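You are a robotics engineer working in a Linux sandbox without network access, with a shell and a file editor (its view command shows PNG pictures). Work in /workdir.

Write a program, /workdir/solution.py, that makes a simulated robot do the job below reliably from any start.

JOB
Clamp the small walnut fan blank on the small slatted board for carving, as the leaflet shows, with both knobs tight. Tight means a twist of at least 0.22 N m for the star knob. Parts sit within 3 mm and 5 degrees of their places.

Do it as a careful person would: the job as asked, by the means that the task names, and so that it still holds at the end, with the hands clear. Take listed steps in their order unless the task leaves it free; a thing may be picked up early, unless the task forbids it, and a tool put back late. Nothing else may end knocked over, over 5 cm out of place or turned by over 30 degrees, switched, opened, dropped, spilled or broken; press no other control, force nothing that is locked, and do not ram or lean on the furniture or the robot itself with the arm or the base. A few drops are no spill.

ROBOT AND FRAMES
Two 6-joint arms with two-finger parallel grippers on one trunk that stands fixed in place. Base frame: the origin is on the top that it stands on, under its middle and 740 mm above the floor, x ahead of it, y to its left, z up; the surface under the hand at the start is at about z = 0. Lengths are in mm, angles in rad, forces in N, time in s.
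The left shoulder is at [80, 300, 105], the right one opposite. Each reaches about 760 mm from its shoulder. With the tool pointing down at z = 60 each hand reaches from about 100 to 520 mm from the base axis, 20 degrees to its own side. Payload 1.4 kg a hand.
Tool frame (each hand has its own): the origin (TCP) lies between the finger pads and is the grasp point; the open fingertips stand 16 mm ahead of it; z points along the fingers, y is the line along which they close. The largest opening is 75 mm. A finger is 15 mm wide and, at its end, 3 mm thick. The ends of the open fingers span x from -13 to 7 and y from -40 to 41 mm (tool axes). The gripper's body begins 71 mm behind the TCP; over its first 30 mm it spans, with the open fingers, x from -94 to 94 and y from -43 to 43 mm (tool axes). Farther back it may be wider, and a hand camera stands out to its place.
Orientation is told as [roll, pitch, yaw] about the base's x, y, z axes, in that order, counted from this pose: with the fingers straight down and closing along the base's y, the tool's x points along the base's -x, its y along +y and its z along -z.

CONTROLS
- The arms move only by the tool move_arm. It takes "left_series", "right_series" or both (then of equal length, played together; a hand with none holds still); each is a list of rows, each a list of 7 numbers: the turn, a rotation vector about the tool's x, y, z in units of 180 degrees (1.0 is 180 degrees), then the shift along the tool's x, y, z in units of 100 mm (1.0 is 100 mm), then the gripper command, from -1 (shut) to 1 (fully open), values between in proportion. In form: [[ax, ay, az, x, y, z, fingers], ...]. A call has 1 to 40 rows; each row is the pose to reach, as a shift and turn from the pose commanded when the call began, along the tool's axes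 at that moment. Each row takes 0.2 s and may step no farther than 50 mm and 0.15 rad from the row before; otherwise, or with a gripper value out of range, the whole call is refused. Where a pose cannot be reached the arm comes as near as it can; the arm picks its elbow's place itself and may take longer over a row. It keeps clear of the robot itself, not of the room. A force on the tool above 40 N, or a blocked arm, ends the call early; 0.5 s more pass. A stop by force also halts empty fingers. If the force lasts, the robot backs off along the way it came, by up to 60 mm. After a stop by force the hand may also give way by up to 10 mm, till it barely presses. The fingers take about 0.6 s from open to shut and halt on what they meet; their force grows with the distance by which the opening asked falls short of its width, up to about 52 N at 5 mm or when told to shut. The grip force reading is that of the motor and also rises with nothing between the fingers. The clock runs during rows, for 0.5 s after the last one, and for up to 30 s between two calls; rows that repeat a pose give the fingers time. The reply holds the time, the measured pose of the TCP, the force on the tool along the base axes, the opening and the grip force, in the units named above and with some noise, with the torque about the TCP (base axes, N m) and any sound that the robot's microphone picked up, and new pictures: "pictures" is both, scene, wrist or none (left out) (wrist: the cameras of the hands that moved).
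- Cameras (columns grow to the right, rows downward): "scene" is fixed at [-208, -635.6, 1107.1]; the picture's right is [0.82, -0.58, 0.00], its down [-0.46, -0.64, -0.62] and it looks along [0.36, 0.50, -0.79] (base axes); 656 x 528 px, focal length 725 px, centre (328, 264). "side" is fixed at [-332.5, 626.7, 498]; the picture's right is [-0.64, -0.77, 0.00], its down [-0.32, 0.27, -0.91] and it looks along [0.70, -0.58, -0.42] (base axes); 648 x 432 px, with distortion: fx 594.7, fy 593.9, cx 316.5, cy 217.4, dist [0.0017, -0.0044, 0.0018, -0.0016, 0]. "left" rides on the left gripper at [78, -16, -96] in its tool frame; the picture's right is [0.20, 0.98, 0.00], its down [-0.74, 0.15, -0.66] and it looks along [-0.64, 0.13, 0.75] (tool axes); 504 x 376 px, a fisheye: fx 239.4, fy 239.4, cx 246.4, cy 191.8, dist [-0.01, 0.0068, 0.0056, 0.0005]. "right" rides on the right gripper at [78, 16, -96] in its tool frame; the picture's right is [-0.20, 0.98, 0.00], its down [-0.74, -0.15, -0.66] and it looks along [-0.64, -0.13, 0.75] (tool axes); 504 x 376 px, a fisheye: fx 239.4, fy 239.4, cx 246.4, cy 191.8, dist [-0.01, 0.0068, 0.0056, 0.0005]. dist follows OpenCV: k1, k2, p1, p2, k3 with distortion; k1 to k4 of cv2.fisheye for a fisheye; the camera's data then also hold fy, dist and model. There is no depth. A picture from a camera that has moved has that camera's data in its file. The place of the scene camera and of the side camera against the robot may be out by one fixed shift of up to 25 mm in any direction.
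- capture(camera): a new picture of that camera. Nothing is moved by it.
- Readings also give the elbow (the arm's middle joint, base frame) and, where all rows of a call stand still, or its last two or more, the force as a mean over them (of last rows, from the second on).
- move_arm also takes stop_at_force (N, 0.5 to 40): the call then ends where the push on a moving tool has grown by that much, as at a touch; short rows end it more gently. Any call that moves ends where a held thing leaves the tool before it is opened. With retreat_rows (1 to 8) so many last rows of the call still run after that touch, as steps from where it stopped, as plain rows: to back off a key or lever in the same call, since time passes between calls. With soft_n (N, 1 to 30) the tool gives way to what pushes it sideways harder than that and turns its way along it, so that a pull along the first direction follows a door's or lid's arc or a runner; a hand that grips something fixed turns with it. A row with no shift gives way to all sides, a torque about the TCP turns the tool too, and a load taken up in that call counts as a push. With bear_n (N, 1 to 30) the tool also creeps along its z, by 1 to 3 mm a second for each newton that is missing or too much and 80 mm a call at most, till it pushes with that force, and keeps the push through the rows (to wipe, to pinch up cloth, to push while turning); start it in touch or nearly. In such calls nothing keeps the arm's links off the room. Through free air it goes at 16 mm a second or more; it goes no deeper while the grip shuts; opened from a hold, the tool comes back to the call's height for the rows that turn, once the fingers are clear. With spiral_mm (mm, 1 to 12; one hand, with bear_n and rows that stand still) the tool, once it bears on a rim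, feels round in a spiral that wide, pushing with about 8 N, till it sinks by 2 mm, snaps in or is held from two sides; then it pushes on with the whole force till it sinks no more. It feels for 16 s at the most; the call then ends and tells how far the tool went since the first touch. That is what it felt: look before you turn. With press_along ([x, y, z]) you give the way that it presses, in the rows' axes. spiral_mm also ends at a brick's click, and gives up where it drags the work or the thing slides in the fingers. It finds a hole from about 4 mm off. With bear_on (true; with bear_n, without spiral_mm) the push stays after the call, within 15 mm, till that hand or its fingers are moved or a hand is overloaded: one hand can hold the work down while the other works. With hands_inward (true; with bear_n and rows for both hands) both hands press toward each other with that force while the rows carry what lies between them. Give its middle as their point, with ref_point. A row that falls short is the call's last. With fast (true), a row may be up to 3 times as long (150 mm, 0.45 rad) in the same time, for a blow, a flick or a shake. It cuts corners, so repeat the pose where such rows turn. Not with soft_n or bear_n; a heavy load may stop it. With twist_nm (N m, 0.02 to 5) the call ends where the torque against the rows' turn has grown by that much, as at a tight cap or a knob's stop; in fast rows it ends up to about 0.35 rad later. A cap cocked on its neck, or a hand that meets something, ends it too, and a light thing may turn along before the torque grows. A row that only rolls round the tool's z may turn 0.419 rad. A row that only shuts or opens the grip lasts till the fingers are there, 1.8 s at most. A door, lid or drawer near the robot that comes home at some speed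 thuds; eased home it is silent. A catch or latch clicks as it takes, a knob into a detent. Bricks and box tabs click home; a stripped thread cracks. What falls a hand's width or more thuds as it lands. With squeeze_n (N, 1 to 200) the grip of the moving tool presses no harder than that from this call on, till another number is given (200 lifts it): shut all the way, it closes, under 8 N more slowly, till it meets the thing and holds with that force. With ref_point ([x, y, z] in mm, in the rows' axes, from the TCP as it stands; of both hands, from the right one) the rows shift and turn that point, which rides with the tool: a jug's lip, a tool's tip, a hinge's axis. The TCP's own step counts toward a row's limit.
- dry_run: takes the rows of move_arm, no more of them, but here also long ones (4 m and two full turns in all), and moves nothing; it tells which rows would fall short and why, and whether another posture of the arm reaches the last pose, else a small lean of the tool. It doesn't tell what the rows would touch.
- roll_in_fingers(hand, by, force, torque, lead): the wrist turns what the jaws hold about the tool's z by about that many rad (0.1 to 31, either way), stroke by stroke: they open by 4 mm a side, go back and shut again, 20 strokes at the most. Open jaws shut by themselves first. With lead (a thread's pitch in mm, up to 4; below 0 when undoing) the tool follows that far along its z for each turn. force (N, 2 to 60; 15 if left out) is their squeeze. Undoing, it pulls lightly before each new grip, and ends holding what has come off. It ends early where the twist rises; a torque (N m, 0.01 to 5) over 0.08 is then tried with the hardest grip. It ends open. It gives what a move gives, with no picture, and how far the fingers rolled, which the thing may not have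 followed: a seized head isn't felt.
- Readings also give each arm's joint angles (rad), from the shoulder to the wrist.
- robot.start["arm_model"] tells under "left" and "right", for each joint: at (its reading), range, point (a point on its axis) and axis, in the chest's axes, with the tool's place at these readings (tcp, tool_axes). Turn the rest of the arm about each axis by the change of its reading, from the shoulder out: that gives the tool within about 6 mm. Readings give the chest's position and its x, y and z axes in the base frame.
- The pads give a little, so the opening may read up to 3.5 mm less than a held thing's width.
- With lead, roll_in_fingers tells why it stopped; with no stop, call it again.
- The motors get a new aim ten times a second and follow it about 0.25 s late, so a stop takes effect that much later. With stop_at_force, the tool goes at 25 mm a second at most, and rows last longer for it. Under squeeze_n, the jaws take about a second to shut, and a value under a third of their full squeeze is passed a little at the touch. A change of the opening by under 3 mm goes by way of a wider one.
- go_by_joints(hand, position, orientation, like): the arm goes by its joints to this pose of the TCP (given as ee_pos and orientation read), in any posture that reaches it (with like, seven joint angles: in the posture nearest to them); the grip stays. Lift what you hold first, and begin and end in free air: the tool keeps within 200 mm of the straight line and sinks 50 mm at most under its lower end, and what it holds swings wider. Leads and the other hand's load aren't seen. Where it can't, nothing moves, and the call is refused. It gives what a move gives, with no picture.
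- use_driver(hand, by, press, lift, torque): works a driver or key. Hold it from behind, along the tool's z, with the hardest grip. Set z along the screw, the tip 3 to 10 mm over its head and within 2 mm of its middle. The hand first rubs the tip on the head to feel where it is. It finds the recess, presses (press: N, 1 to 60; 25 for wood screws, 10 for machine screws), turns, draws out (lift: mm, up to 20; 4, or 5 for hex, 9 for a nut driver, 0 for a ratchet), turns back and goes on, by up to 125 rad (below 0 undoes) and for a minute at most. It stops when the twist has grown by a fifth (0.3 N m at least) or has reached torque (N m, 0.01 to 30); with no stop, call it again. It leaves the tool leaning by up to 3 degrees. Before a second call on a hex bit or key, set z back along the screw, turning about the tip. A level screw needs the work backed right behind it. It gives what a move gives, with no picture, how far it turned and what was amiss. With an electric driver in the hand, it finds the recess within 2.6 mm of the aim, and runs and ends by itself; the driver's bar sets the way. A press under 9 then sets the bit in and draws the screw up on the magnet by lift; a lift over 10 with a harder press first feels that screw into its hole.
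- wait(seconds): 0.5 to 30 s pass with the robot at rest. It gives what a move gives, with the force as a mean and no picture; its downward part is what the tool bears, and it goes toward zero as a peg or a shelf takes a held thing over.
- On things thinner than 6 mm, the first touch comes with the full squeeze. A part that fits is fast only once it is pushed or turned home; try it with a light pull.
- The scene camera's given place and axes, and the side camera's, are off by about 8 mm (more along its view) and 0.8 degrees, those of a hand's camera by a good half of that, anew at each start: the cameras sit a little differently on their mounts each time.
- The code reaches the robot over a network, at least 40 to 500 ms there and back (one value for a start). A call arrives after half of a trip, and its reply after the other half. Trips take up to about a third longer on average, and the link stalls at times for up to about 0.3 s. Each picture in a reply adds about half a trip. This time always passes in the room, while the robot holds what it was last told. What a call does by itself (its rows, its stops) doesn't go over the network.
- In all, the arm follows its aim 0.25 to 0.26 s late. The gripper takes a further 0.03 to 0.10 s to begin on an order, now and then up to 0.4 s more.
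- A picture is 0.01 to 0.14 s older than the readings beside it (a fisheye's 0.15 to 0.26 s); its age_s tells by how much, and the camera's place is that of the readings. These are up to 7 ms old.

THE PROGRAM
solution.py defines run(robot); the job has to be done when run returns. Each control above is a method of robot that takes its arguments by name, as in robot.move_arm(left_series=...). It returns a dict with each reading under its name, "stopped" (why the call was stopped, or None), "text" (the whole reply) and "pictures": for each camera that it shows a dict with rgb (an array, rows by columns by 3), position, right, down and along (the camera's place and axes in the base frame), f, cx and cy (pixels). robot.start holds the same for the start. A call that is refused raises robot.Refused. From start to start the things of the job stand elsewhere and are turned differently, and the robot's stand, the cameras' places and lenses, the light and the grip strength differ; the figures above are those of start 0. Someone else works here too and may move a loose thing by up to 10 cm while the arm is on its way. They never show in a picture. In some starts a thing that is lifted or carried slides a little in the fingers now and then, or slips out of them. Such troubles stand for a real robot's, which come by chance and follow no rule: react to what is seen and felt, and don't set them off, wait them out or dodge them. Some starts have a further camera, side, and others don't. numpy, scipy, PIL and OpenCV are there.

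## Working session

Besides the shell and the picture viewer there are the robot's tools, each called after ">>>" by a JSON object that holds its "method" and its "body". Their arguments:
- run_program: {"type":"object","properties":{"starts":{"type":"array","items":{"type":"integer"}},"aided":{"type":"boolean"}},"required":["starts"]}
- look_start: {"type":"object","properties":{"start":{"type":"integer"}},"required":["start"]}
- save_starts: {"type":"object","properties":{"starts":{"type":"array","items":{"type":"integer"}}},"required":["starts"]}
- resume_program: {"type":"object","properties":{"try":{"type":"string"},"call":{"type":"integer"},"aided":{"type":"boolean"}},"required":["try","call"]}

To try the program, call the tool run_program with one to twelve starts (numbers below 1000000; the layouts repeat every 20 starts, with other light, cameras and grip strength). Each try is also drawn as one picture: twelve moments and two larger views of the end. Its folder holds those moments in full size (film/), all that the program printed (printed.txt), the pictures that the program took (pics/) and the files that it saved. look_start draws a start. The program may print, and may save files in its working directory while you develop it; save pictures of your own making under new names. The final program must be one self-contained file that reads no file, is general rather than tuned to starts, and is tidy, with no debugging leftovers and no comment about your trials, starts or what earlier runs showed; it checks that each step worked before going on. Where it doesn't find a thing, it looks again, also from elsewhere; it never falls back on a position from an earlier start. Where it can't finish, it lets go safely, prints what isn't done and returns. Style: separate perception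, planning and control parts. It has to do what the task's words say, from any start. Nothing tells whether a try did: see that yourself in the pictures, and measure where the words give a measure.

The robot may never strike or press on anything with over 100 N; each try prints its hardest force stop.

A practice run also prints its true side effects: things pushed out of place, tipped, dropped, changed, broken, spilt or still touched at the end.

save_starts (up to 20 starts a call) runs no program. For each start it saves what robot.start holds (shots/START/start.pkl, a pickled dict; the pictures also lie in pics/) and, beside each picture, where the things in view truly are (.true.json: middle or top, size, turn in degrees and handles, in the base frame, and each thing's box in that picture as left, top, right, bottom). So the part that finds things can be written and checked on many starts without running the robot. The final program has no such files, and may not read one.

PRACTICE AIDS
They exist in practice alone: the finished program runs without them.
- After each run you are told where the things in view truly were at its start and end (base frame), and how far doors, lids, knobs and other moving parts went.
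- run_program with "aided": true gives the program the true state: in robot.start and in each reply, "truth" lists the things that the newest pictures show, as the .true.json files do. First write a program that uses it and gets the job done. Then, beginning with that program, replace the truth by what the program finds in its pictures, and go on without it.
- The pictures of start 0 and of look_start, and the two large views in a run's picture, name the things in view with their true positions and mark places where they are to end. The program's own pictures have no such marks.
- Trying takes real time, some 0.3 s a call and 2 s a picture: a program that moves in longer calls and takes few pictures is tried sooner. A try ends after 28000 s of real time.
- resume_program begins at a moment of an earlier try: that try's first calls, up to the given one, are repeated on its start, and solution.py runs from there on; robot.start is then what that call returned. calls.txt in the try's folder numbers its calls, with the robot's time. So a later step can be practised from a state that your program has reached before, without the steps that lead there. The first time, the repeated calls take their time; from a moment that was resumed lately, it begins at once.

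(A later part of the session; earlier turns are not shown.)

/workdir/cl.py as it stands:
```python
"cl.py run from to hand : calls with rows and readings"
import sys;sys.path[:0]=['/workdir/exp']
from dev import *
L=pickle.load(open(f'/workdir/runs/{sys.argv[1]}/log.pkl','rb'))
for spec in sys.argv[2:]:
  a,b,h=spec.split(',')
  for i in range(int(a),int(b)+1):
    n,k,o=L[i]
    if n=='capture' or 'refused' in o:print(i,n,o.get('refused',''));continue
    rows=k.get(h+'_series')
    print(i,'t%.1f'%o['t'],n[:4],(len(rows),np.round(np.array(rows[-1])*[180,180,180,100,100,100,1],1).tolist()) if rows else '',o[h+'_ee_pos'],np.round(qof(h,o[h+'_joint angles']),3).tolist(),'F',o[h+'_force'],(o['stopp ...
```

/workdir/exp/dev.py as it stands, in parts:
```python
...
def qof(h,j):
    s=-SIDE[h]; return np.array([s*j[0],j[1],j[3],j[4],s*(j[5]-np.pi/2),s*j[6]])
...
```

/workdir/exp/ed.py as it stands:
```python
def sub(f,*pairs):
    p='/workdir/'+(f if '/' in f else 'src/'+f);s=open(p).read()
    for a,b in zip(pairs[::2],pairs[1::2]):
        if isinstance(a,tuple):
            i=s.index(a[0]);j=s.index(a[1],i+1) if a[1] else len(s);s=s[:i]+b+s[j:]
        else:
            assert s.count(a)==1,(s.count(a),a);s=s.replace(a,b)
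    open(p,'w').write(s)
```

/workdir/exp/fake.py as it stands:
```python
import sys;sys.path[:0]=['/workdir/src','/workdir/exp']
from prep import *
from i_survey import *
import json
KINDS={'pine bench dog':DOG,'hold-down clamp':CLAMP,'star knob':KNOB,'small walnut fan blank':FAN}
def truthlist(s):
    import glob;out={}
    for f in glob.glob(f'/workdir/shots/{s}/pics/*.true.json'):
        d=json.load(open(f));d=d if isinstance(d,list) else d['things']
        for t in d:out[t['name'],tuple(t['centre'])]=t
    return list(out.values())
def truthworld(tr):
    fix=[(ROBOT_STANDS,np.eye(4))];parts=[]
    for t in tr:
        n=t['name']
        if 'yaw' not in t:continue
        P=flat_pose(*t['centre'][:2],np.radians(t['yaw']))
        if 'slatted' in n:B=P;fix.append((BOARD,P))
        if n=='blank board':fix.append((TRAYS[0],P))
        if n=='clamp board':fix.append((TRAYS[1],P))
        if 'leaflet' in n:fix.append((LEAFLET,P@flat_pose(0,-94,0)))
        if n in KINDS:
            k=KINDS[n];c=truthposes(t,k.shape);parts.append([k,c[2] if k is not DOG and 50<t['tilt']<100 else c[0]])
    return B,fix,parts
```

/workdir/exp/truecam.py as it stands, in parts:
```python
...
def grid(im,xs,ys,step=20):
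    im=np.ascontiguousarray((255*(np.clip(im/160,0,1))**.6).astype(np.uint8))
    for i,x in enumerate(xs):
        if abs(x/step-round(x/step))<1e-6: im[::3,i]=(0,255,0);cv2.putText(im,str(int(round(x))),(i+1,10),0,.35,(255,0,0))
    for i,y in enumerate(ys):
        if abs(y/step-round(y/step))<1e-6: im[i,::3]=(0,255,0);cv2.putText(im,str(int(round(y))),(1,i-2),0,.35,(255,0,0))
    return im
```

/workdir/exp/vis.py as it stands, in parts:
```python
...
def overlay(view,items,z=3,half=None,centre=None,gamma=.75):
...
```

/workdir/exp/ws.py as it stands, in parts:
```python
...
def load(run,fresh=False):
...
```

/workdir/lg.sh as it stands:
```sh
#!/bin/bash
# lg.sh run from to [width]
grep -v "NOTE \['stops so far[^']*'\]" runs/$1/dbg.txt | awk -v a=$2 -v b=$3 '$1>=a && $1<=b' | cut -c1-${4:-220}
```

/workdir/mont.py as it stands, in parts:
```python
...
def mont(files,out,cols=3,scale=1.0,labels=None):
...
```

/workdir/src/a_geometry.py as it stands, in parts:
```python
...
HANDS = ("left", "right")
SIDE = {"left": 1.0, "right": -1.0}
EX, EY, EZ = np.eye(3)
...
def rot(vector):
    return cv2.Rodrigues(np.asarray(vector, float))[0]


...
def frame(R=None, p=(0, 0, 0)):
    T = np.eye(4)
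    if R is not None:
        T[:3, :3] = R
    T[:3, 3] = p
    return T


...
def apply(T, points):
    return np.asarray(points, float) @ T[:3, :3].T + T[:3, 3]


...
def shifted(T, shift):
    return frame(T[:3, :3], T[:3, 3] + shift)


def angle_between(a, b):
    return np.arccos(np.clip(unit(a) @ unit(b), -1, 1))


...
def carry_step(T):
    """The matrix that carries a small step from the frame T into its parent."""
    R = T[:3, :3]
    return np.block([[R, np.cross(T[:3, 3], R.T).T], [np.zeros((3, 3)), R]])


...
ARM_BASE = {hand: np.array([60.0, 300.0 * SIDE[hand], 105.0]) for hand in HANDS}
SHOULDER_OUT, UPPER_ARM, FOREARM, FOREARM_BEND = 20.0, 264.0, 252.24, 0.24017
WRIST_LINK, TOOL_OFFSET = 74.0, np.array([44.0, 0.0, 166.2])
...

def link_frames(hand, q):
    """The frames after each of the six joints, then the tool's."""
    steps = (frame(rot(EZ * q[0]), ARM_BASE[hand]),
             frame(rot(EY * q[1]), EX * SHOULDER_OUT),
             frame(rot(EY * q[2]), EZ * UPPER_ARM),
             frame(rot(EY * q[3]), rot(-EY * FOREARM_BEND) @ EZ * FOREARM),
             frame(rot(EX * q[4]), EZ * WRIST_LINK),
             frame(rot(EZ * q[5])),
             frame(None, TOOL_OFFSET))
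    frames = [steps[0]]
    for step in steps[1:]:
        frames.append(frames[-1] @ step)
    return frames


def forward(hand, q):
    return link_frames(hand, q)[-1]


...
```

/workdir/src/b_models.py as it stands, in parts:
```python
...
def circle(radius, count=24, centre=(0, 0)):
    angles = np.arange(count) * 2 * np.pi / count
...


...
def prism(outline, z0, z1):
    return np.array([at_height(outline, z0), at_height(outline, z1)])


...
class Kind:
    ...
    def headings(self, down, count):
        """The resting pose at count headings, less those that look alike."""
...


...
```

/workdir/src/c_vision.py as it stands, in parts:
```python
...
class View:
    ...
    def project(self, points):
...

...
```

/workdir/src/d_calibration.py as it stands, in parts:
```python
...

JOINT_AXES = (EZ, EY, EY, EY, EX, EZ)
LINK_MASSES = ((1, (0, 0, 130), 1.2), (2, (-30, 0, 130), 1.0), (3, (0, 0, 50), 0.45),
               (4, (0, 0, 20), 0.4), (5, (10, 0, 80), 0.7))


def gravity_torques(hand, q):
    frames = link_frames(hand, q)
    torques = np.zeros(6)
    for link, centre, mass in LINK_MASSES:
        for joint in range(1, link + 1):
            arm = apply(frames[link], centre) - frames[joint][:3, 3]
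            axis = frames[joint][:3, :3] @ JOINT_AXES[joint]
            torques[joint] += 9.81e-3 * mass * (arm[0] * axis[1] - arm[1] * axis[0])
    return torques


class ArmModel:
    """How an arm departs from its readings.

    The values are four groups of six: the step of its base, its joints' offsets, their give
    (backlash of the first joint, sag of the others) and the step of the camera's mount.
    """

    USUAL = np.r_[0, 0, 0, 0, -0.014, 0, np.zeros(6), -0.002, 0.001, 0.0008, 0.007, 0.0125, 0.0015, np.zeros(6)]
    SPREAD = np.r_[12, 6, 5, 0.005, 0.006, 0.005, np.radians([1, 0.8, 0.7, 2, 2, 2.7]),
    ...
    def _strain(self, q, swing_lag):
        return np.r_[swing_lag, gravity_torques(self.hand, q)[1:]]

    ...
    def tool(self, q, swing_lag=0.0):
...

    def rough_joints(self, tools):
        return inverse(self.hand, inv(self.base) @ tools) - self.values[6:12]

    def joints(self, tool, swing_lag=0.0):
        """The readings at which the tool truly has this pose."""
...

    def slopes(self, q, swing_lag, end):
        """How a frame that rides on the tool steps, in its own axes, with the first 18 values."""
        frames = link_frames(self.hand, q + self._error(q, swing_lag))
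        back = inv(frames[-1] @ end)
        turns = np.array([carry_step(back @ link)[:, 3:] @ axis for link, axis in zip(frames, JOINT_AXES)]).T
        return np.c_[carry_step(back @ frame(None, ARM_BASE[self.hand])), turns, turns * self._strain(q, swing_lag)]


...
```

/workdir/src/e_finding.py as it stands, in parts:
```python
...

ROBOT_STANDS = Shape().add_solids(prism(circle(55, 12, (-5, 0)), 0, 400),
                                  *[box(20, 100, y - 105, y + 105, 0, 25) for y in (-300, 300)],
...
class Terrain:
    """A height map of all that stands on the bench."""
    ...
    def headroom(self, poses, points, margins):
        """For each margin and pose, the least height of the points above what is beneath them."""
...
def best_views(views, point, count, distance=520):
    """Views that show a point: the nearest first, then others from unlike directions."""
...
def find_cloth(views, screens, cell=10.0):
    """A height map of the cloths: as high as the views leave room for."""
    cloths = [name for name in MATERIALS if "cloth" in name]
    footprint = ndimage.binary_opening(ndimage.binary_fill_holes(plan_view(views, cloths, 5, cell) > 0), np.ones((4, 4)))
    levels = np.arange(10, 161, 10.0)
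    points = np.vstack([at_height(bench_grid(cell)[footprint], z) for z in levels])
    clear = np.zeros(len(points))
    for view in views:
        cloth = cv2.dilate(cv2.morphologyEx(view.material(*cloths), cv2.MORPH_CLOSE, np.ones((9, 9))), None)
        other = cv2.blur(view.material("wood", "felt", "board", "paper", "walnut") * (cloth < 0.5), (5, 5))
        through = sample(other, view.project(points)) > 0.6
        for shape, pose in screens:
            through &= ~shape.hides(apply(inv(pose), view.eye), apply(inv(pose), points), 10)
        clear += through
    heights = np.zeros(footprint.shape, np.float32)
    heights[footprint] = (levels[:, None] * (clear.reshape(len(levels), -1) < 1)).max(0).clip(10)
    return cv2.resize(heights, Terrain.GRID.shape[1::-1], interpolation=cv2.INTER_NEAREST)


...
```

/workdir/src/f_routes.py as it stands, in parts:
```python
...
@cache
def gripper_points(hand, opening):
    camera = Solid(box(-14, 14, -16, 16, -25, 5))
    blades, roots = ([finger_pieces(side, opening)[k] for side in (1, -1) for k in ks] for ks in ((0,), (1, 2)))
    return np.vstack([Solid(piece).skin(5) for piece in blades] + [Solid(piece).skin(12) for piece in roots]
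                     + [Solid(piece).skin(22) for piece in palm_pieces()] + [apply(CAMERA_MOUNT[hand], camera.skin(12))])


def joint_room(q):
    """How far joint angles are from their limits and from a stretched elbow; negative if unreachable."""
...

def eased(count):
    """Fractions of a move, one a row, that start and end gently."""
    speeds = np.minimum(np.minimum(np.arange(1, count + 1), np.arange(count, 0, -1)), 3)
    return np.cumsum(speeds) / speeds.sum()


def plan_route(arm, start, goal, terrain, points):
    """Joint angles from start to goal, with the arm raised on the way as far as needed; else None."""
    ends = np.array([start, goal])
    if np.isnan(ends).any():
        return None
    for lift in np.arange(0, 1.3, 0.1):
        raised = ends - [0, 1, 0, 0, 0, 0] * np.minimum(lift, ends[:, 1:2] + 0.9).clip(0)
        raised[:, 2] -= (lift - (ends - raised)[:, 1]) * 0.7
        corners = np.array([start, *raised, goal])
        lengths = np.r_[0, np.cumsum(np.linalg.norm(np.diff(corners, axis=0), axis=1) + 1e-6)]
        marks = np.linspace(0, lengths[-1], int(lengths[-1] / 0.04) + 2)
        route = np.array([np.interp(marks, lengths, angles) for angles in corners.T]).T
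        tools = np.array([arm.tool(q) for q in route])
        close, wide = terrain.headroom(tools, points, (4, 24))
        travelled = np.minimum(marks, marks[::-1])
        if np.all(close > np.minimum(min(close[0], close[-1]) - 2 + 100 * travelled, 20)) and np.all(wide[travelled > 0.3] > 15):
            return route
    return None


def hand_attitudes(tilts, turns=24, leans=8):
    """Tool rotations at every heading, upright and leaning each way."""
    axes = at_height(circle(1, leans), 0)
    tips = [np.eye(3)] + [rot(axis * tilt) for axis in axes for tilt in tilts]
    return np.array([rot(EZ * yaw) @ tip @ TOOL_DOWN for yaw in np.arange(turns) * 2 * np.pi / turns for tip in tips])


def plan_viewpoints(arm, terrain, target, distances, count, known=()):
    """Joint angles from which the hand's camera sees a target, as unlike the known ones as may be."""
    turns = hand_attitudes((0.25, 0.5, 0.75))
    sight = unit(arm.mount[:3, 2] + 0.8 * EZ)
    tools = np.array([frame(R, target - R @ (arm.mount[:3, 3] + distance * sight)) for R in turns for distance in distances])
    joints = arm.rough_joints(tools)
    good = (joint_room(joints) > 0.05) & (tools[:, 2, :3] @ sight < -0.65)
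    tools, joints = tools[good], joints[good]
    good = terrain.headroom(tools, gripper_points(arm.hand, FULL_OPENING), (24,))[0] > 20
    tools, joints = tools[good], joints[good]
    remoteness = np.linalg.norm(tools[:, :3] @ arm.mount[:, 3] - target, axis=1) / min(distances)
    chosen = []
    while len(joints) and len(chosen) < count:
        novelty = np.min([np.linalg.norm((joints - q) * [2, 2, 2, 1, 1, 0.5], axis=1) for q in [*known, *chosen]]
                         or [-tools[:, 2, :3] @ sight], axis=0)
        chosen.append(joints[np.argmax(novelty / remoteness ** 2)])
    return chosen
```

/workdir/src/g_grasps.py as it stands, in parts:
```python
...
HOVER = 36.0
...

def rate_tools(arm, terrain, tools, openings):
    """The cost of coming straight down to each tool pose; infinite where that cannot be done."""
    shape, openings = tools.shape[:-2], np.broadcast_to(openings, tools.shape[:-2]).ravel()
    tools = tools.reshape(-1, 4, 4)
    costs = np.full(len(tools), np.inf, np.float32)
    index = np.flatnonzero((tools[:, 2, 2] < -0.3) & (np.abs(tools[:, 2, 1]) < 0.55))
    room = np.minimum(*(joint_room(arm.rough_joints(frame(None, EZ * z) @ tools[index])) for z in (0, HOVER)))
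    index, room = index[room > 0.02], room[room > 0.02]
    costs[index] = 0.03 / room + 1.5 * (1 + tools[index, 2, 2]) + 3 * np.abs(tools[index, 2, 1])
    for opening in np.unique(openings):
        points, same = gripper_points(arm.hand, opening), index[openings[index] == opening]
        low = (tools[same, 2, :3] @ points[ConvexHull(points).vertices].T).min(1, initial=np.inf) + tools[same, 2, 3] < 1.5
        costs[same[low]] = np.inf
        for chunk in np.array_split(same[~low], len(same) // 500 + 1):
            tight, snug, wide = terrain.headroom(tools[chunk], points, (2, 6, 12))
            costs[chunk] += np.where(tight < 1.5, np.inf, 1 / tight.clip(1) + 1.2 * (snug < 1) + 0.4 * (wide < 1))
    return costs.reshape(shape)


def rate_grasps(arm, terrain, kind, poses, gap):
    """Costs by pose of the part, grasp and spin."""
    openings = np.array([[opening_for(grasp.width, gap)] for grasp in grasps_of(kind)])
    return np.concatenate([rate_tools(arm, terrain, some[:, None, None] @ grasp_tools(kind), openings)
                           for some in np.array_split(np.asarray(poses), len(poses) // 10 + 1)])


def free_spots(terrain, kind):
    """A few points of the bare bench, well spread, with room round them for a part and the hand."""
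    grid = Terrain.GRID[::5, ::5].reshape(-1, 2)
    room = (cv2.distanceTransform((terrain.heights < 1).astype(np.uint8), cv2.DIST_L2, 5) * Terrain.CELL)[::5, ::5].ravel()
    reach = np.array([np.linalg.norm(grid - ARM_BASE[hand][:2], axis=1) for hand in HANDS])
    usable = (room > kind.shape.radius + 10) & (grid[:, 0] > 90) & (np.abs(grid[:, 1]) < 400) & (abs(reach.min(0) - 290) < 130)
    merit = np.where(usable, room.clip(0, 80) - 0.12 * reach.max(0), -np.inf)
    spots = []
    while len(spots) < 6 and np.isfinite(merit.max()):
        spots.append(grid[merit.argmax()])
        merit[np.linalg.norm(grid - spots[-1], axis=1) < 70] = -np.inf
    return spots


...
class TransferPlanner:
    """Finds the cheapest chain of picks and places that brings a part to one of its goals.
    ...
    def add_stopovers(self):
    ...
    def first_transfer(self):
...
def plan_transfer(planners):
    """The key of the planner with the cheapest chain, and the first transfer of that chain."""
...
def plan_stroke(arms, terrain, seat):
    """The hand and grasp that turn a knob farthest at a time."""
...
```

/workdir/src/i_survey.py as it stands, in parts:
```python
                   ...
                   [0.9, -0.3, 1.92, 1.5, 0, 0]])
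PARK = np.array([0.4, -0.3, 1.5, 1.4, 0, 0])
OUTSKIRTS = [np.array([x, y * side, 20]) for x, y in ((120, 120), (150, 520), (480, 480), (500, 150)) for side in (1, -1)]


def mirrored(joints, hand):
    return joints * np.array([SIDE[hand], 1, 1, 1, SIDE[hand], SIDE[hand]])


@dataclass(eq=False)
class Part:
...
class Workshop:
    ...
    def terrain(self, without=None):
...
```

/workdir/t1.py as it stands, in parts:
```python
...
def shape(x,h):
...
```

View /workdir/v/m0.png

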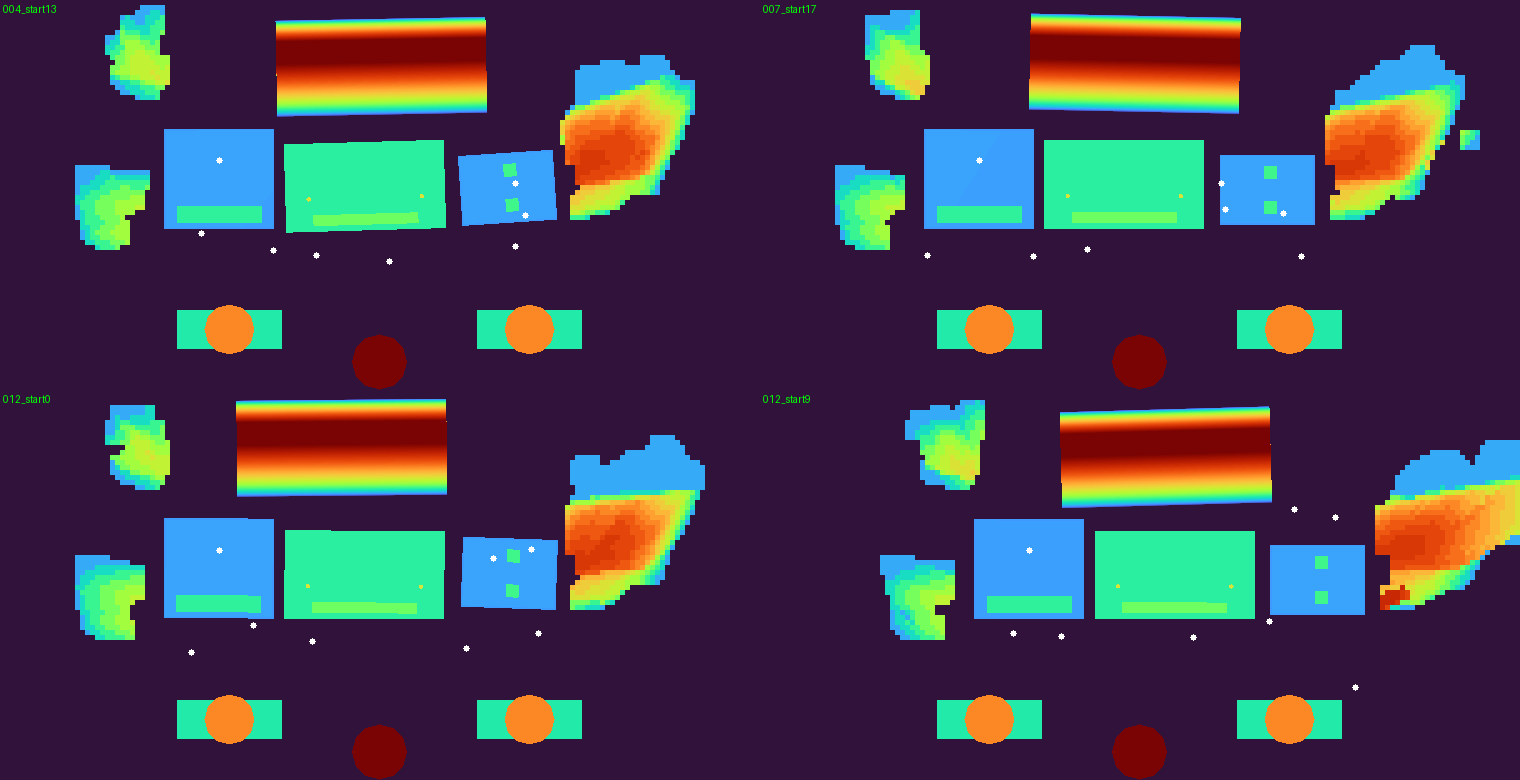

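```bash
cd /workdir && export OMP_NUM_THREADS=1 OPENBLAS_NUM_THREADS=1; cp -r src exp/src012; PYTHONPATH=exp python3 - <<'EOF'
from ed import sub
sub('a_geometry.py',('def link_frames','def forward'),'''JOINT_AXES = (2, 1, 1, 1, 0, 2)


def hinge(axis, angle, origin):
    """The frame at origin, turned about its axis of that number by one angle or by many."""
    T = np.zeros(np.shape(angle) + (4, 4)) + frame(None, origin)
    i, j = (axis + 1) % 3, (axis + 2) % 3
    T[..., i, i] = T[..., j, j] = np.cos(angle)
    T[..., j, i], T[..., i, j] = np.sin(angle), -np.sin(angle)
    return T


def link_frames(hand, q):
    """The frames after each of the six joints, then the tool's, for one posture or many."""
    origins = (ARM_BASE[hand], EX * SHOULDER_OUT, EZ * UPPER_ARM, rot(-EY * FOREARM_BEND) @ EZ * FOREARM,
               EZ * WRIST_LINK, np.zeros(3))
    steps = map(hinge, JOINT_AXES, np.moveaxis(q, -1, 0), origins)
    return list(itertools.accumulate([*steps, frame(None, TOOL_OFFSET)], np.matmul))


''',
'''2.059])


JOINT_AXES''','''2.059])
JOINT_AXES''')
sub('d_calibration.py','JOINT_AXES = (EZ, EY, EY, EY, EX, EZ)\n','',
'frames[joint][:3, :3] @ JOINT_AXES[joint]','frames[joint][:3, JOINT_AXES[joint]]',
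'carry_step(back @ link)[:, 3:] @ axis','carry_step(back @ link)[:, 3 + axis]')
sub('e_finding.py',"prism(circle(55, 12, (-5, 0)), 0, 400)","prism(circle(55, 12), 0, 100)",
'''    """A height map of the cloths: as high as the views leave room for."""''','''    """A height map of the cloths: heaps that slope up from their edges, as high as the views leave room for."""''',
"np.arange(10, 161, 10.0)","np.arange(10, 121, 10.0)",
'''    return cv2.resize(heights,''','''    heights = np.minimum(heights, 1.5 * cell * ndimage.distance_transform_edt(footprint))
    return cv2.resize(heights,''')
sub('f_routes.py','''@cache
def gripper_points''','''# Joint angles of the left arm while the other one works; the right arm mirrors them.
PARK = np.array([0.4, -0.3, 1.5, 1.4, 0, 0])
# Balls (centre and radius) that cover the left hand, in its tool's frame.
HAND_BALLS = np.array([(-3, 38, 6, 10), (-3, -38, 6, 10), (-12, 41, -54, 27), (-12, -41, -54, 27),
                       (-68, 14, -60, 48), (-68, -14, -60, 48), (82, -18, -105, 18), (-44, 0, -175, 27)])


def mirrored(joints, hand):
    return joints * np.array([SIDE[hand], 1, 1, 1, SIDE[hand], SIDE[hand]])


@cache
def gripper_points''',
'''def eased(count)''','''def body_room(hand, q):
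    """For each of several postures, the gap between the hand and the rest of the robot."""
    frames = link_frames(hand, q)
    shoulder, elbow, wrist = (link[:, None, :3, 3] for link in frames[1:4])
    balls = (HAND_BALLS[:, :3] * [1, SIDE[hand], 1]) @ frames[-1][:, :3, :3].transpose(0, 2, 1)
    balls = np.concatenate([balls + frames[-1][:, None, :3, 3], wrist], axis=1)
    other = HANDS[1 - HANDS.index(hand)]
    parked = [link[:3, 3] for link in link_frames(other, mirrored(PARK, other))]
    mast_foot = np.array([5, 0, 58])
    rods = [(mast_foot * EX, mast_foot, 52), (mast_foot, np.array([-175, 0, 600]), 33), (shoulder, elbow, 38),
            (ARM_BASE[hand] - 155 * EZ, shoulder, 47), (ARM_BASE[other] - 155 * EZ, parked[1], 47),
            (parked[1], parked[2], 60), (parked[5], parked[6], 100),
            *[(base - [0, 71, 75], base + [0, 71, -75], 46) for base in ARM_BASE.values()]]
    gaps = []
    for start, end, radius in rods:
        rod = end - start
        along = np.sum((balls - start) * rod, axis=-1, keepdims=True) / np.sum(rod ** 2, axis=-1, keepdims=True)
        gaps.append(np.linalg.norm(balls - start - along.clip(0, 1) * rod, axis=-1) - radius)
    return np.min(gaps - np.r_[HAND_BALLS[:, 3], 53], axis=(0, 2))


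def posture_room(hand, q):
    """Like joint_room, but also small where the hand comes near the robot itself."""
    room = joint_room(q)
    room[room > 0] = np.minimum(room[room > 0], (body_room(hand, q[room > 0]) - 6) / 250)
    return room


def eased(count)''',
('def plan_route','def hand_attitudes'),'''def arched_route(start, goal, lift, unfold):
    """Joint angles from start to goal, raised by lift in between, and how far each is from the nearer end."""
    ends = np.array([start, goal])
    raised = ends - [0, 1, 0, 0, 0, 0] * np.minimum(lift, ends[:, 1:2] + 0.9).clip(0)
    raised[:, 2] -= (lift - (ends - raised)[:, 1]) * 0.7
    if unfold:
        raised[:, 1:3] += np.outer(np.minimum(raised[:, 2] - PARK[2], lift + 0.1).clip(0), [0.6, -1])
    corners = np.array([start, *raised, goal])
    lengths = np.r_[0, np.cumsum(np.linalg.norm(np.diff(corners, axis=0), axis=1) + 1e-6)]
    marks = np.linspace(0, lengths[-1], int(lengths[-1] / 0.04) + 2)
    return np.array([np.interp(marks, lengths, angles) for angles in corners.T]).T, np.minimum(marks, marks[::-1])


def plan_route(arm, start, goal, terrain, points):
    """The lowest route that keeps the points well clear of things; failing that, one that just does; else None."""
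    if np.isnan([start, goal]).any():
        return None
    best, least_shortfall = None, 12.0
    for lift, unfold in itertools.product(np.arange(0, 1.3, 0.1), (False, True)):
        route, travelled = arched_route(start, goal, lift, unfold)
        close, wide = terrain.headroom(arm.rough_tools(route), points, (4, 24))
        body = body_room(arm.hand, route)
        shortfall = np.r_[np.minimum(min(close[0], close[-1]) - 2 + 100 * travelled, 22) - close,
                          (15 - wide[travelled > 0.3]) / 3, 2 * (min(body[0] - 1, body[-1] - 1, 12) - body)].max()
        if shortfall <= 0:
            return route
        if shortfall < least_shortfall:
            best, least_shortfall = route, shortfall
    return best


''',
"good = (joint_room(joints) > 0.05)","good = (posture_room(arm.hand, joints) > 0.06)")
sub('d_calibration.py','''    def rough_joints(self, tools):''','''    def rough_tools(self, q):
        return self.base @ forward(self.hand, q + self.values[6:12])

    def rough_joints(self, tools):''')
sub('g_grasps.py',"np.minimum(*(joint_room(arm.rough_joints(frame(None, EZ * z) @ tools[index])) for z in (0, HOVER)))",
"np.minimum(*(posture_room(arm.hand, arm.rough_joints(frame(None, EZ * z) @ tools[index])) for z in (0, HOVER)))")
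sub('i_survey.py','PARK = np.array([0.4, -0.3, 1.5, 1.4, 0, 0])\n','',('def mirrored','@dataclass'),'')
EOF
cat > t16.py <<'EOF'
from t11 import *
f=lambda L:np.array([body_room(x[0],x[1][None])[0] for x in L])
print(np.percentile(f(bad),[50,90,95,97,99]),np.percentile(f(good),[1,5,10,20]),np.sort(f([o for o in oth if 'other' in o[2]])).round())
import i_survey
print(body_room('left',i_survey.SURVEY))
# falls short in run 012
for r in ('012_start5','012_start9'):
    L=pickle.load(open(f'runs/{r}/log.pkl','rb'))
    print([(i,round(body_room(h,qof(h,o[h+'_joint angles'])[None])[0])) for i,(n,k,o) in enumerate(L) for h in HANDS if any(x.startswith(h+' hand out') and 'body' in o[x] for x in o)])
m=ArmModel('left');q=np.array([.1,.7,1,1.2,.3,1.]);print((m.tool(q)-m.rough_tools(q))[:3,3]);q=np.array([.1,.7,1.5,.2,.6,1.]);print((m.tool(q)-m.rough_tools(q))[:3,3])
EOF
python3 t16.py
```

```text
[-6.01  0.19  3.28  6.46 20.62] [-3.06  4.45 11.62 32.09] [-57. -33. -32. -29. -27. -23. -23. -21. -21. -18. -16. -15. -15. -11.  -6.  -3.  -1.   8.  10.  12.  12.  22.]
[93.81 93.41 92.58 78.18 38.17 38.17 38.17]
[(188, -1), (204, -24), (205, -24), (206, -24), (208, -37), (209, -38), (255, 4), (264, 4), (672, 12), (675, 12), (678, 12), (679, 12), (683, -16), (686, -16), (689, -16), (692, 9), (695, 8), (698, 8), (736, 1)]
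[(433, 1), (436, 1), (443, 2), (446, 2), (460, 7), (461, 7)]
[-1.64  0.1  -6.24]
[-3.42  0.09 -8.85]
```

```bash
cd /workdir && export OMP_NUM_THREADS=1 OPENBLAS_NUM_THREADS=1; PYTHONPATH=exp python3 - <<'EOF'
from ed import sub
sub('d_calibration.py',('def gravity_torques','class ArmModel'),'''def gravity_torques(hand, q):
    frames = link_frames(hand, q)
    torques = np.zeros(np.shape(q))
    for link, centre, mass in LINK_MASSES:
        weight_at = frames[link] @ [*centre, 1]
        for joint in range(1, link + 1):
            arm, axis = weight_at - frames[joint][..., 3], frames[joint][..., JOINT_AXES[joint]]
            torques[..., joint] += 9.81e-3 * mass * (arm[..., 0] * axis[..., 1] - arm[..., 1] * axis[..., 0])
    return torques


''',
"np.r_[swing_lag, gravity_torques(self.hand, q)[1:]]","gravity_torques(self.hand, q) + [swing_lag, 0, 0, 0, 0, 0]",
('    def rough_tools','    def rough_joints'),'')
sub('f_routes.py','arm.rough_tools(route)','arm.tool(route)','- 6) / 250','- 9) / 250','body[-1] - 1, 12)','body[-1] - 1, 18)')
sub('g_grasps.py',('def rate_tools','def rate_grasps'),'''def rate_clearance(terrain, tools, points):
    """The cost of bringing the gripper's points so near to things; infinite where they touch."""
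    costs = np.full(len(tools), np.inf)
    lowest = (tools[:, 2, :3] @ points[ConvexHull(points).vertices].T).min(1) + tools[:, 2, 3]
    for chunk in np.array_split(np.flatnonzero(lowest > 1.5), len(tools) // 500 + 1):
        tight, snug, wide = terrain.headroom(tools[chunk], points, (2, 6, 12))
        costs[chunk] = np.where(tight < 1.5, np.inf, 1 / tight.clip(1) + 1.2 * (snug < 1) + 0.4 * (wide < 1))
    return costs


def rate_tools(arm, terrain, tools, openings):
    """The cost of coming straight down to each tool pose; infinite where that cannot be done."""
    shape, openings = tools.shape[:-2], np.broadcast_to(openings, tools.shape[:-2]).ravel()
    tools = tools.reshape(-1, 4, 4)
    costs = np.full(len(tools), np.inf, np.float32)
    index = np.flatnonzero((tools[:, 2, 2] < -0.3) & (np.abs(tools[:, 2, 1]) < 0.55))
    index = index[joint_room(arm.rough_joints(tools[index])) > 0]
    for opening in np.unique(openings):
        same = index[openings[index] == opening]
        costs[same] = rate_clearance(terrain, tools[same], gripper_points(arm.hand, opening))
    clear = tools[np.isfinite(costs)]
    room = np.minimum(*(posture_room(arm.hand, arm.joints(frame(None, EZ * z) @ clear)) for z in (0, HOVER)))
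    costs[np.isfinite(costs)] += (np.where(room > 0.02, 0.03 / room.clip(0.02), np.inf)
                                  + 1.5 * (1 + clear[:, 2, 2]) + 3 * np.abs(clear[:, 2, 1]))
    return costs.reshape(shape)


''',
"(grid[:, 0] > 90)","(grid[:, 0] > 135)")
EOF
cat t8.py | head -50; cat t9.py | head -30
```

```text
import sys;sys.path.insert(0,'exp')
from fake import *
L=pickle.load(open(sys.argv[1]+'/log.pkl','rb'));aim={};q={};n=0
for i,(nm,k,o) in enumerate(L):
    if nm=='go_by_joints':h=k['hand'];aim[h]=tool_pose(k['position'],k['orientation']);q[h]=read_joints(o,h)
    if nm=='move_arm':
        h='left' if 'left_series' in k else 'right';r=k[h+'_series'][-1];a0=inverse(h,aim[h]);aim[h]=aim[h]@step_pose(np.r_[np.array(r[3:6])*100,np.array(r[:3])*np.pi])
        a=inverse(h,aim[h]);m=read_joints(o,h);f=lambda x:' '.join('%4d'%round(v*1000) for v in x)
        if np.abs(a-a0).max()<.1 and i>60:print(i,'cmd',f((a-a0)[:5]),'| moved',f((m-q[h])[:5]),'| lag',f(a-m));n+=1
        elif i>60:print(i,' '*61,'lag',f(a-m))
        q[h]=m
        if n>36:break
import sys;sys.path.insert(0,'exp')
from fake import *
import glob
R=[];C=[]
for f in glob.glob('shots/*/start.pkl'):
    st=pickle.load(open(f,'rb'));C.append(list(st['chest position'])+list(np.ravel(st['chest axes'])))
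    for h in HANDS:
        v=View(h,st['pictures'][h],75,None);R.append(np.r_[pose_step(inv(tool_pose(st[h+'_ee_pos'],st[h+'_orientation']))@v.tool)*[1,1,1,1e3,1e3,1e3],v.focal,v.middle,v.size])
print(len(R),np.mean(R,0),np.std(R,0),np.std(C,0))
```

```bash
cd /workdir; export OMP_NUM_THREADS=1 OPENBLAS_NUM_THREADS=1; grep -c "def rate_clearance" src/g_grasps.py; cat > t17.py <<'EOF'
import sys;sys.path.insert(0,'exp')
from ws import *
w,V,S,tr=load('012_start0');cloth=find_cloth(S,w.fixtures[:2]);del V,S
rng=np.random.default_rng(int(sys.argv[1]))
for s in map(int,sys.argv[2:]):
    T=truthlist(s);B,fix,parts=truthworld(T);c=next(t['centre'] for t in T if t['name']=='green t-shirt')
    cl=ndimage.shift(cloth,(np.array(c[:2])-[408,-460])/2,order=0)
    arms={h:ArmModel(h) for h in HANDS}
    for a in arms.values():a.values[6:12]=rng.normal(size=6)*a.SPREAD[6:12]
    out=[];t0=time.time()
    for kind in (DOG,FAN,CLAMP,KNOB):
        loose=[i for i,p in enumerate(parts) if p[0] is kind];goals=[B@p for p in kind.places];n=0
        while loose:
            terr=lambda i:Terrain(fix+[(k.shape,p) for j,(k,p) in enumerate(parts) if j!=i],cl)
            i,t=plan_transfer({i:TransferPlanner(arms,terr(i),kind,parts[i][1],goals) for i in loose});n+=1
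            s_=kind.name.split()[-1][:2]+t.hand[0].upper()+'%.1f'%t.cost
            if np.isinf(t.cost) or n>9:out.append(s_+str(apply(parts[i][1],kind.shape.centre).round()));t.goal=0;t.end=goals[0]
            else:
                a=arms[t.hand];q0,q1=[a.joints(shifted(p@t.grasp.tool,EZ*HOVER)) for p in (t.start,t.end)];P=mirrored(PARK,t.hand)
                if plan_route(a,P,q0,terr(-1),gripper_points(t.hand,round(t.opening))) is None:s_+='!in'
                if plan_route(a,q0,q1,terr(i),np.vstack([gripper_points(t.hand,round(t.grasp.width)),apply(inv(t.grasp.tool),kind.shape.edges[::3,:3])])) is None:s_+='!carry'
                parts[i][1]=t.end
                if plan_route(a,q1,P,terr(-1),gripper_points(t.hand,round(t.opening))) is None:s_+='!out'
                out.append(s_)
            if t.goal is None:
                e=t.end
                for put,rest in kind.settlings:
                    for sp in kind.spins:
                        if angle_between(-(e@sp)[2,:3],put)<.02:e=next(frame(None,(e@sp-a_)[:3,3])@b_ for a_,b_ in zip(kind.headings(put,12),itertools.cycle(kind.headings(rest,12))) if np.abs((a_-e@sp)[:3,:3]).max()<.03);break
                parts[i][1]=e;out[-1]+='>'
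            else:
                parts[i][1]=t.end;goals.pop(t.goal);loose.remove(i)
                if kind is KNOB:k=plan_stroke(arms,terr(i),shifted(t.end,EZ*4));out[-1]+='(%s%d)'%(k.hand[0],round(np.degrees(k.span)))
    print(s,*out,'%.0fs'%(time.time()-t0),flush=True)
EOF
(python3 t17.py 1 $(seq 0 2 19) > v/a.txt 2>&1 & python3 t17.py 2 $(seq 1 2 19) > v/b.txt 2>&1; wait); sort -n v/a.txt v/b.txt
```

```text
1
0 doL0.9 doL1.1 doL1.2 blL1.9 clR1.1 clLinf[ 400. -305.   20.] knR0.6(r240) knR3.1(l240) 13s
1 doL0.9 doL0.9 doL1.3 blLinf[495. 493.  18.] clR0.8 clL1.0 knL1.0(l240) knR7.6> knL0.7(l180) 12s
2 doL0.9 doL0.9 doL1.0 blL1.8 clR0.7 clL1.6 knL0.5(l240) knR2.3(l180) 6s
3 doR0.9 doL1.0 doL1.6 blL4.3 clR0.8 clR16.2> clR10.6> clR4.1!in knR0.5(r240) knR3.4(l240) 14s
4 doR0.9 doL1.0 doL1.5 blL2.3 clR1.0 clR5.9> clL0.9 knR0.5(r240) knR0.6(l240) 10s
5 doL0.9 doR0.9 doR13.9> doR7.8> doL1.0 blL1.9 clR1.3 clR6.2> clL0.7 knR0.5(r240) knR14.5> knR7.0> knL0.6(l240) 25s
6 doL0.9 doL0.9 doL1.0 blL1.8 clR1.5 clR1.6 knR0.5(l240) knR2.8(r120) 7s
7 doR0.9 doR0.9 doL1.6 blR3.5 clR0.6 clR1.3 knR0.5(r240) knR0.5(r180) 6s
8 doL0.9 doL1.1 doL10.6> doR5.0 blLinf[456. 337.  19.] clR0.7 clL1.7 knR0.5(r240) knR2.9(l240) 13s
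9 doR0.9 doL1.0 doL1.3 blL2.3 clR0.9 clR2.0 knR0.5(r240) knR3.1(l180) 7s
10 doR0.9 doL1.0 doL1.3 blL2.3 clR0.7 clR1.5 knR0.6(r240) knR2.1(l180) 6s
11 doL0.9 doL1.1 doL12.9> doL7.7> doL0.9 blL1.8 clR0.6 clL0.7 knL0.6(l240) knR0.6(l180) 19s
12 doL0.9 doL0.9 doLinf[316. 527.  21.] blL1.8 clL1.1 clR5.7> clL1.1 knL0.9(l240) knR5.1> knL0.5(l240) 18s
13 doL0.9 doL1.0 doL1.5 blL1.9 clR1.5 clR6.1> clL1.1 knL0.6(l240) knR0.8(r240) 10s
14 doL0.9 doL1.1 doL1.4 blL1.9 clR0.6 clR1.4 knR0.6(r240) knR3.2(l240) 6s
15 doL0.9 doL1.0 doL1.1 blL1.9 clR1.5 clL2.1 knL0.6(l240) knR0.6(r240) 7s
16 doL1.0 doL1.1 doL1.5 blL1.8 clL1.2 clR5.9> clR1.3 knR0.5(r240) knR5.7> knL0.5(l240) 16s
17 doL0.9 doL1.0 doL1.1 blL1.9 clR0.6 clR5.6> clL0.7 knR1.0(r240) knR2.9(l240) 10s
18 doL0.9 doL1.0 doL1.5 blL1.9 clR0.8 clR3.4 knR0.5(l240) knR3.0(l120) 6s
19 doR0.9 doL1.0 doL12.7> doL4.3 blL2.3 clR0.9 clR5.6> clL0.7 knR0.5(r240) knR2.0(l180) 14s
```

```bash
cd /workdir && export OMP_NUM_THREADS=1 OPENBLAS_NUM_THREADS=1; cat > t18.py <<'EOF'
import sys;sys.path.insert(0,'exp')
from ws import *
w,V,S,tr=load('012_start0');cloth=find_cloth(S,w.fixtures[:2]);del V,S
arms={h:ArmModel(h) for h in HANDS}
for s,kind,p in ((0,CLAMP,(400,-305)),(1,FAN,(495,493)),(8,FAN,(456,337)),(12,DOG,(316,527))):
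    T=truthlist(s);B,fix,parts=truthworld(T);c=next(t['centre'] for t in T if t['name']=='green t-shirt')
    cl=ndimage.shift(cloth,(np.array(c[:2])-[408,-460])/2,order=0)
    i=next(i for i,(k,q) in enumerate(parts) if k is kind and np.linalg.norm(apply(q,k.shape.centre)[:2]-p)<3)
    if kind is FAN:
        for q,pl in zip([q for q in parts if q[0] is DOG],DOG.places):q[1]=B@pl
    for c in (cl,0):
        t=Terrain(fix+[(k.shape,p) for j,(k,p) in enumerate(parts) if j!=i],c)
        P=TransferPlanner(arms,t,kind,parts[i][1],[B@q for q in kind.places])
        a,b=np.isfinite(P.picking.min((0,3))),np.isfinite(P.placing.min((0,3)))
        P.add_stopovers();print(s,parts[i][1][2,:3],'picks',a.sum(1),'places',b.sum(1),'both',(a&b).sum(1),'spots',np.array(free_spots(t,kind)).tolist(),P.first_transfer().cost)
    print([(P.grasps[g].tool[:3,3].round().tolist(),P.grasps[g].tool[:3,2].round(1).tolist()) for g in np.flatnonzero(a.any(0))][::3][:12])
EOF
python3 t18.py; python3 - <<'EOF'
import sys;sys.path[:0]=['/workdir/exp']
from ws import *
w,V,S,tr=load('004_start12');p=np.array([316,527,21.])
t=next(t for k,t in tr if abs(t['centre'][1]-527)<2);print(t)
ims=[overlay(v,[],3,80,v.project(p)) for v in best_views(V,p,3)]
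from PIL import Image
for s,b in ((12,(180,40,400,260)),(1,(180,0,400,220)),(8,(180,40,400,260))):ims.append(np.array(Image.open(f'shots/{s}/pics/000_scene.png').convert('RGB').crop(b).resize((480,480),Image.LANCZOS)))
mont(ims,'v/m.png',3,1)
EOF
```

```text
0 [0. 1. 0.] picks [0 0] places [262 210] both [0 0] spots [[140.0, 0.0], [140.0, -70.0], [140.0, 70.0], [140.0, 140.0], [190.0, 200.0], [200.0, -390.0]] inf
0 [0. 1. 0.] picks [0 0] places [262 210] both [0 0] spots [[140.0, 0.0], [140.0, -70.0], [140.0, 70.0], [140.0, 140.0], [190.0, 200.0], [200.0, -390.0]] inf
[]
1 [-0.07  0.    1.  ] picks [18  0] places [13  0] both [0 0] spots [] inf
1 [-0.07  0.    1.  ] picks [18  0] places [13  0] both [0 0] spots [[230.0, -320.0], [300.0, -330.0], [370.0, -320.0], [230.0, -390.0], [440.0, -310.0], [340.0, -390.0]] inf
[([23.0, 69.0, 15.0], [-0.6, 0.1, -0.8]), ([19.0, 70.0, 20.0], [-0.2, 0.0, -1.0]), ([7.0, 72.0, 20.0], [-0.2, 0.0, -1.0]), ([-16.0, 71.0, 17.0], [-0.5, -0.2, -0.9]), ([-29.0, 66.0, 19.0], [-0.3, -0.2, -0.9]), ([-49.0, 53.0, 17.0], [-0.3, -0.4, -0.9])]
8 [-0.07  0.    1.  ] picks [28  0] places [13  7] both [0 0] spots [] inf
8 [-0.07  0.    1.  ] picks [28  0] places [13  7] both [0 0] spots [] inf
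[([5.0, 72.0, 21.0], [0.0, 0.0, -1.0]), ([-15.0, 71.0, 15.0], [-0.6, -0.2, -0.8]), ([-18.0, 70.0, 20.0], [-0.2, -0.1, -1.0]), ([-30.0, 66.0, 20.0], [-0.2, -0.1, -1.0]), ([-42.0, 58.0, 21.0], [0.0, 0.0, -1.0]), ([-50.0, 52.0, 19.0], [-0.2, -0.3, -0.9]), ([-58.0, 43.0, 19.0], [-0.2, -0.3, -0.9]), ([-65.0, 31.0, 20.0], [-0.1, -0.2, -1.0]), ([-69.0, 22.0, 17.0], [-0.1, -0.5, -0.9]), ([-70.0, 17.0, 21.0], [0.0, 0.0, -1.0])]
12 [-1.  0.  0.] picks [0 0] places [84 84] both [0 0] spots [[200.0, 20.0], [140.0, -140.0], [210.0, -360.0], [270.0, 30.0], [340.0, 30.0], [220.0, -270.0]] inf
12 [-1.  0.  0.] picks [0 0] places [84 84] both [0 0] spots [[200.0, 20.0], [140.0, -140.0], [230.0, -280.0], [300.0, -280.0], [370.0, -280.0], [220.0, -350.0]] inf
[]
{'name': 'pine bench dog', 'centre': [316.0, 527.0, 21.0], 'size': [24.0, 24.0, 38.0], 'yaw': -125.0, 'tilt': 90, 'foot_top_z': [6.0, 35.0], 'box': [430, 69, 471, 116]}
```

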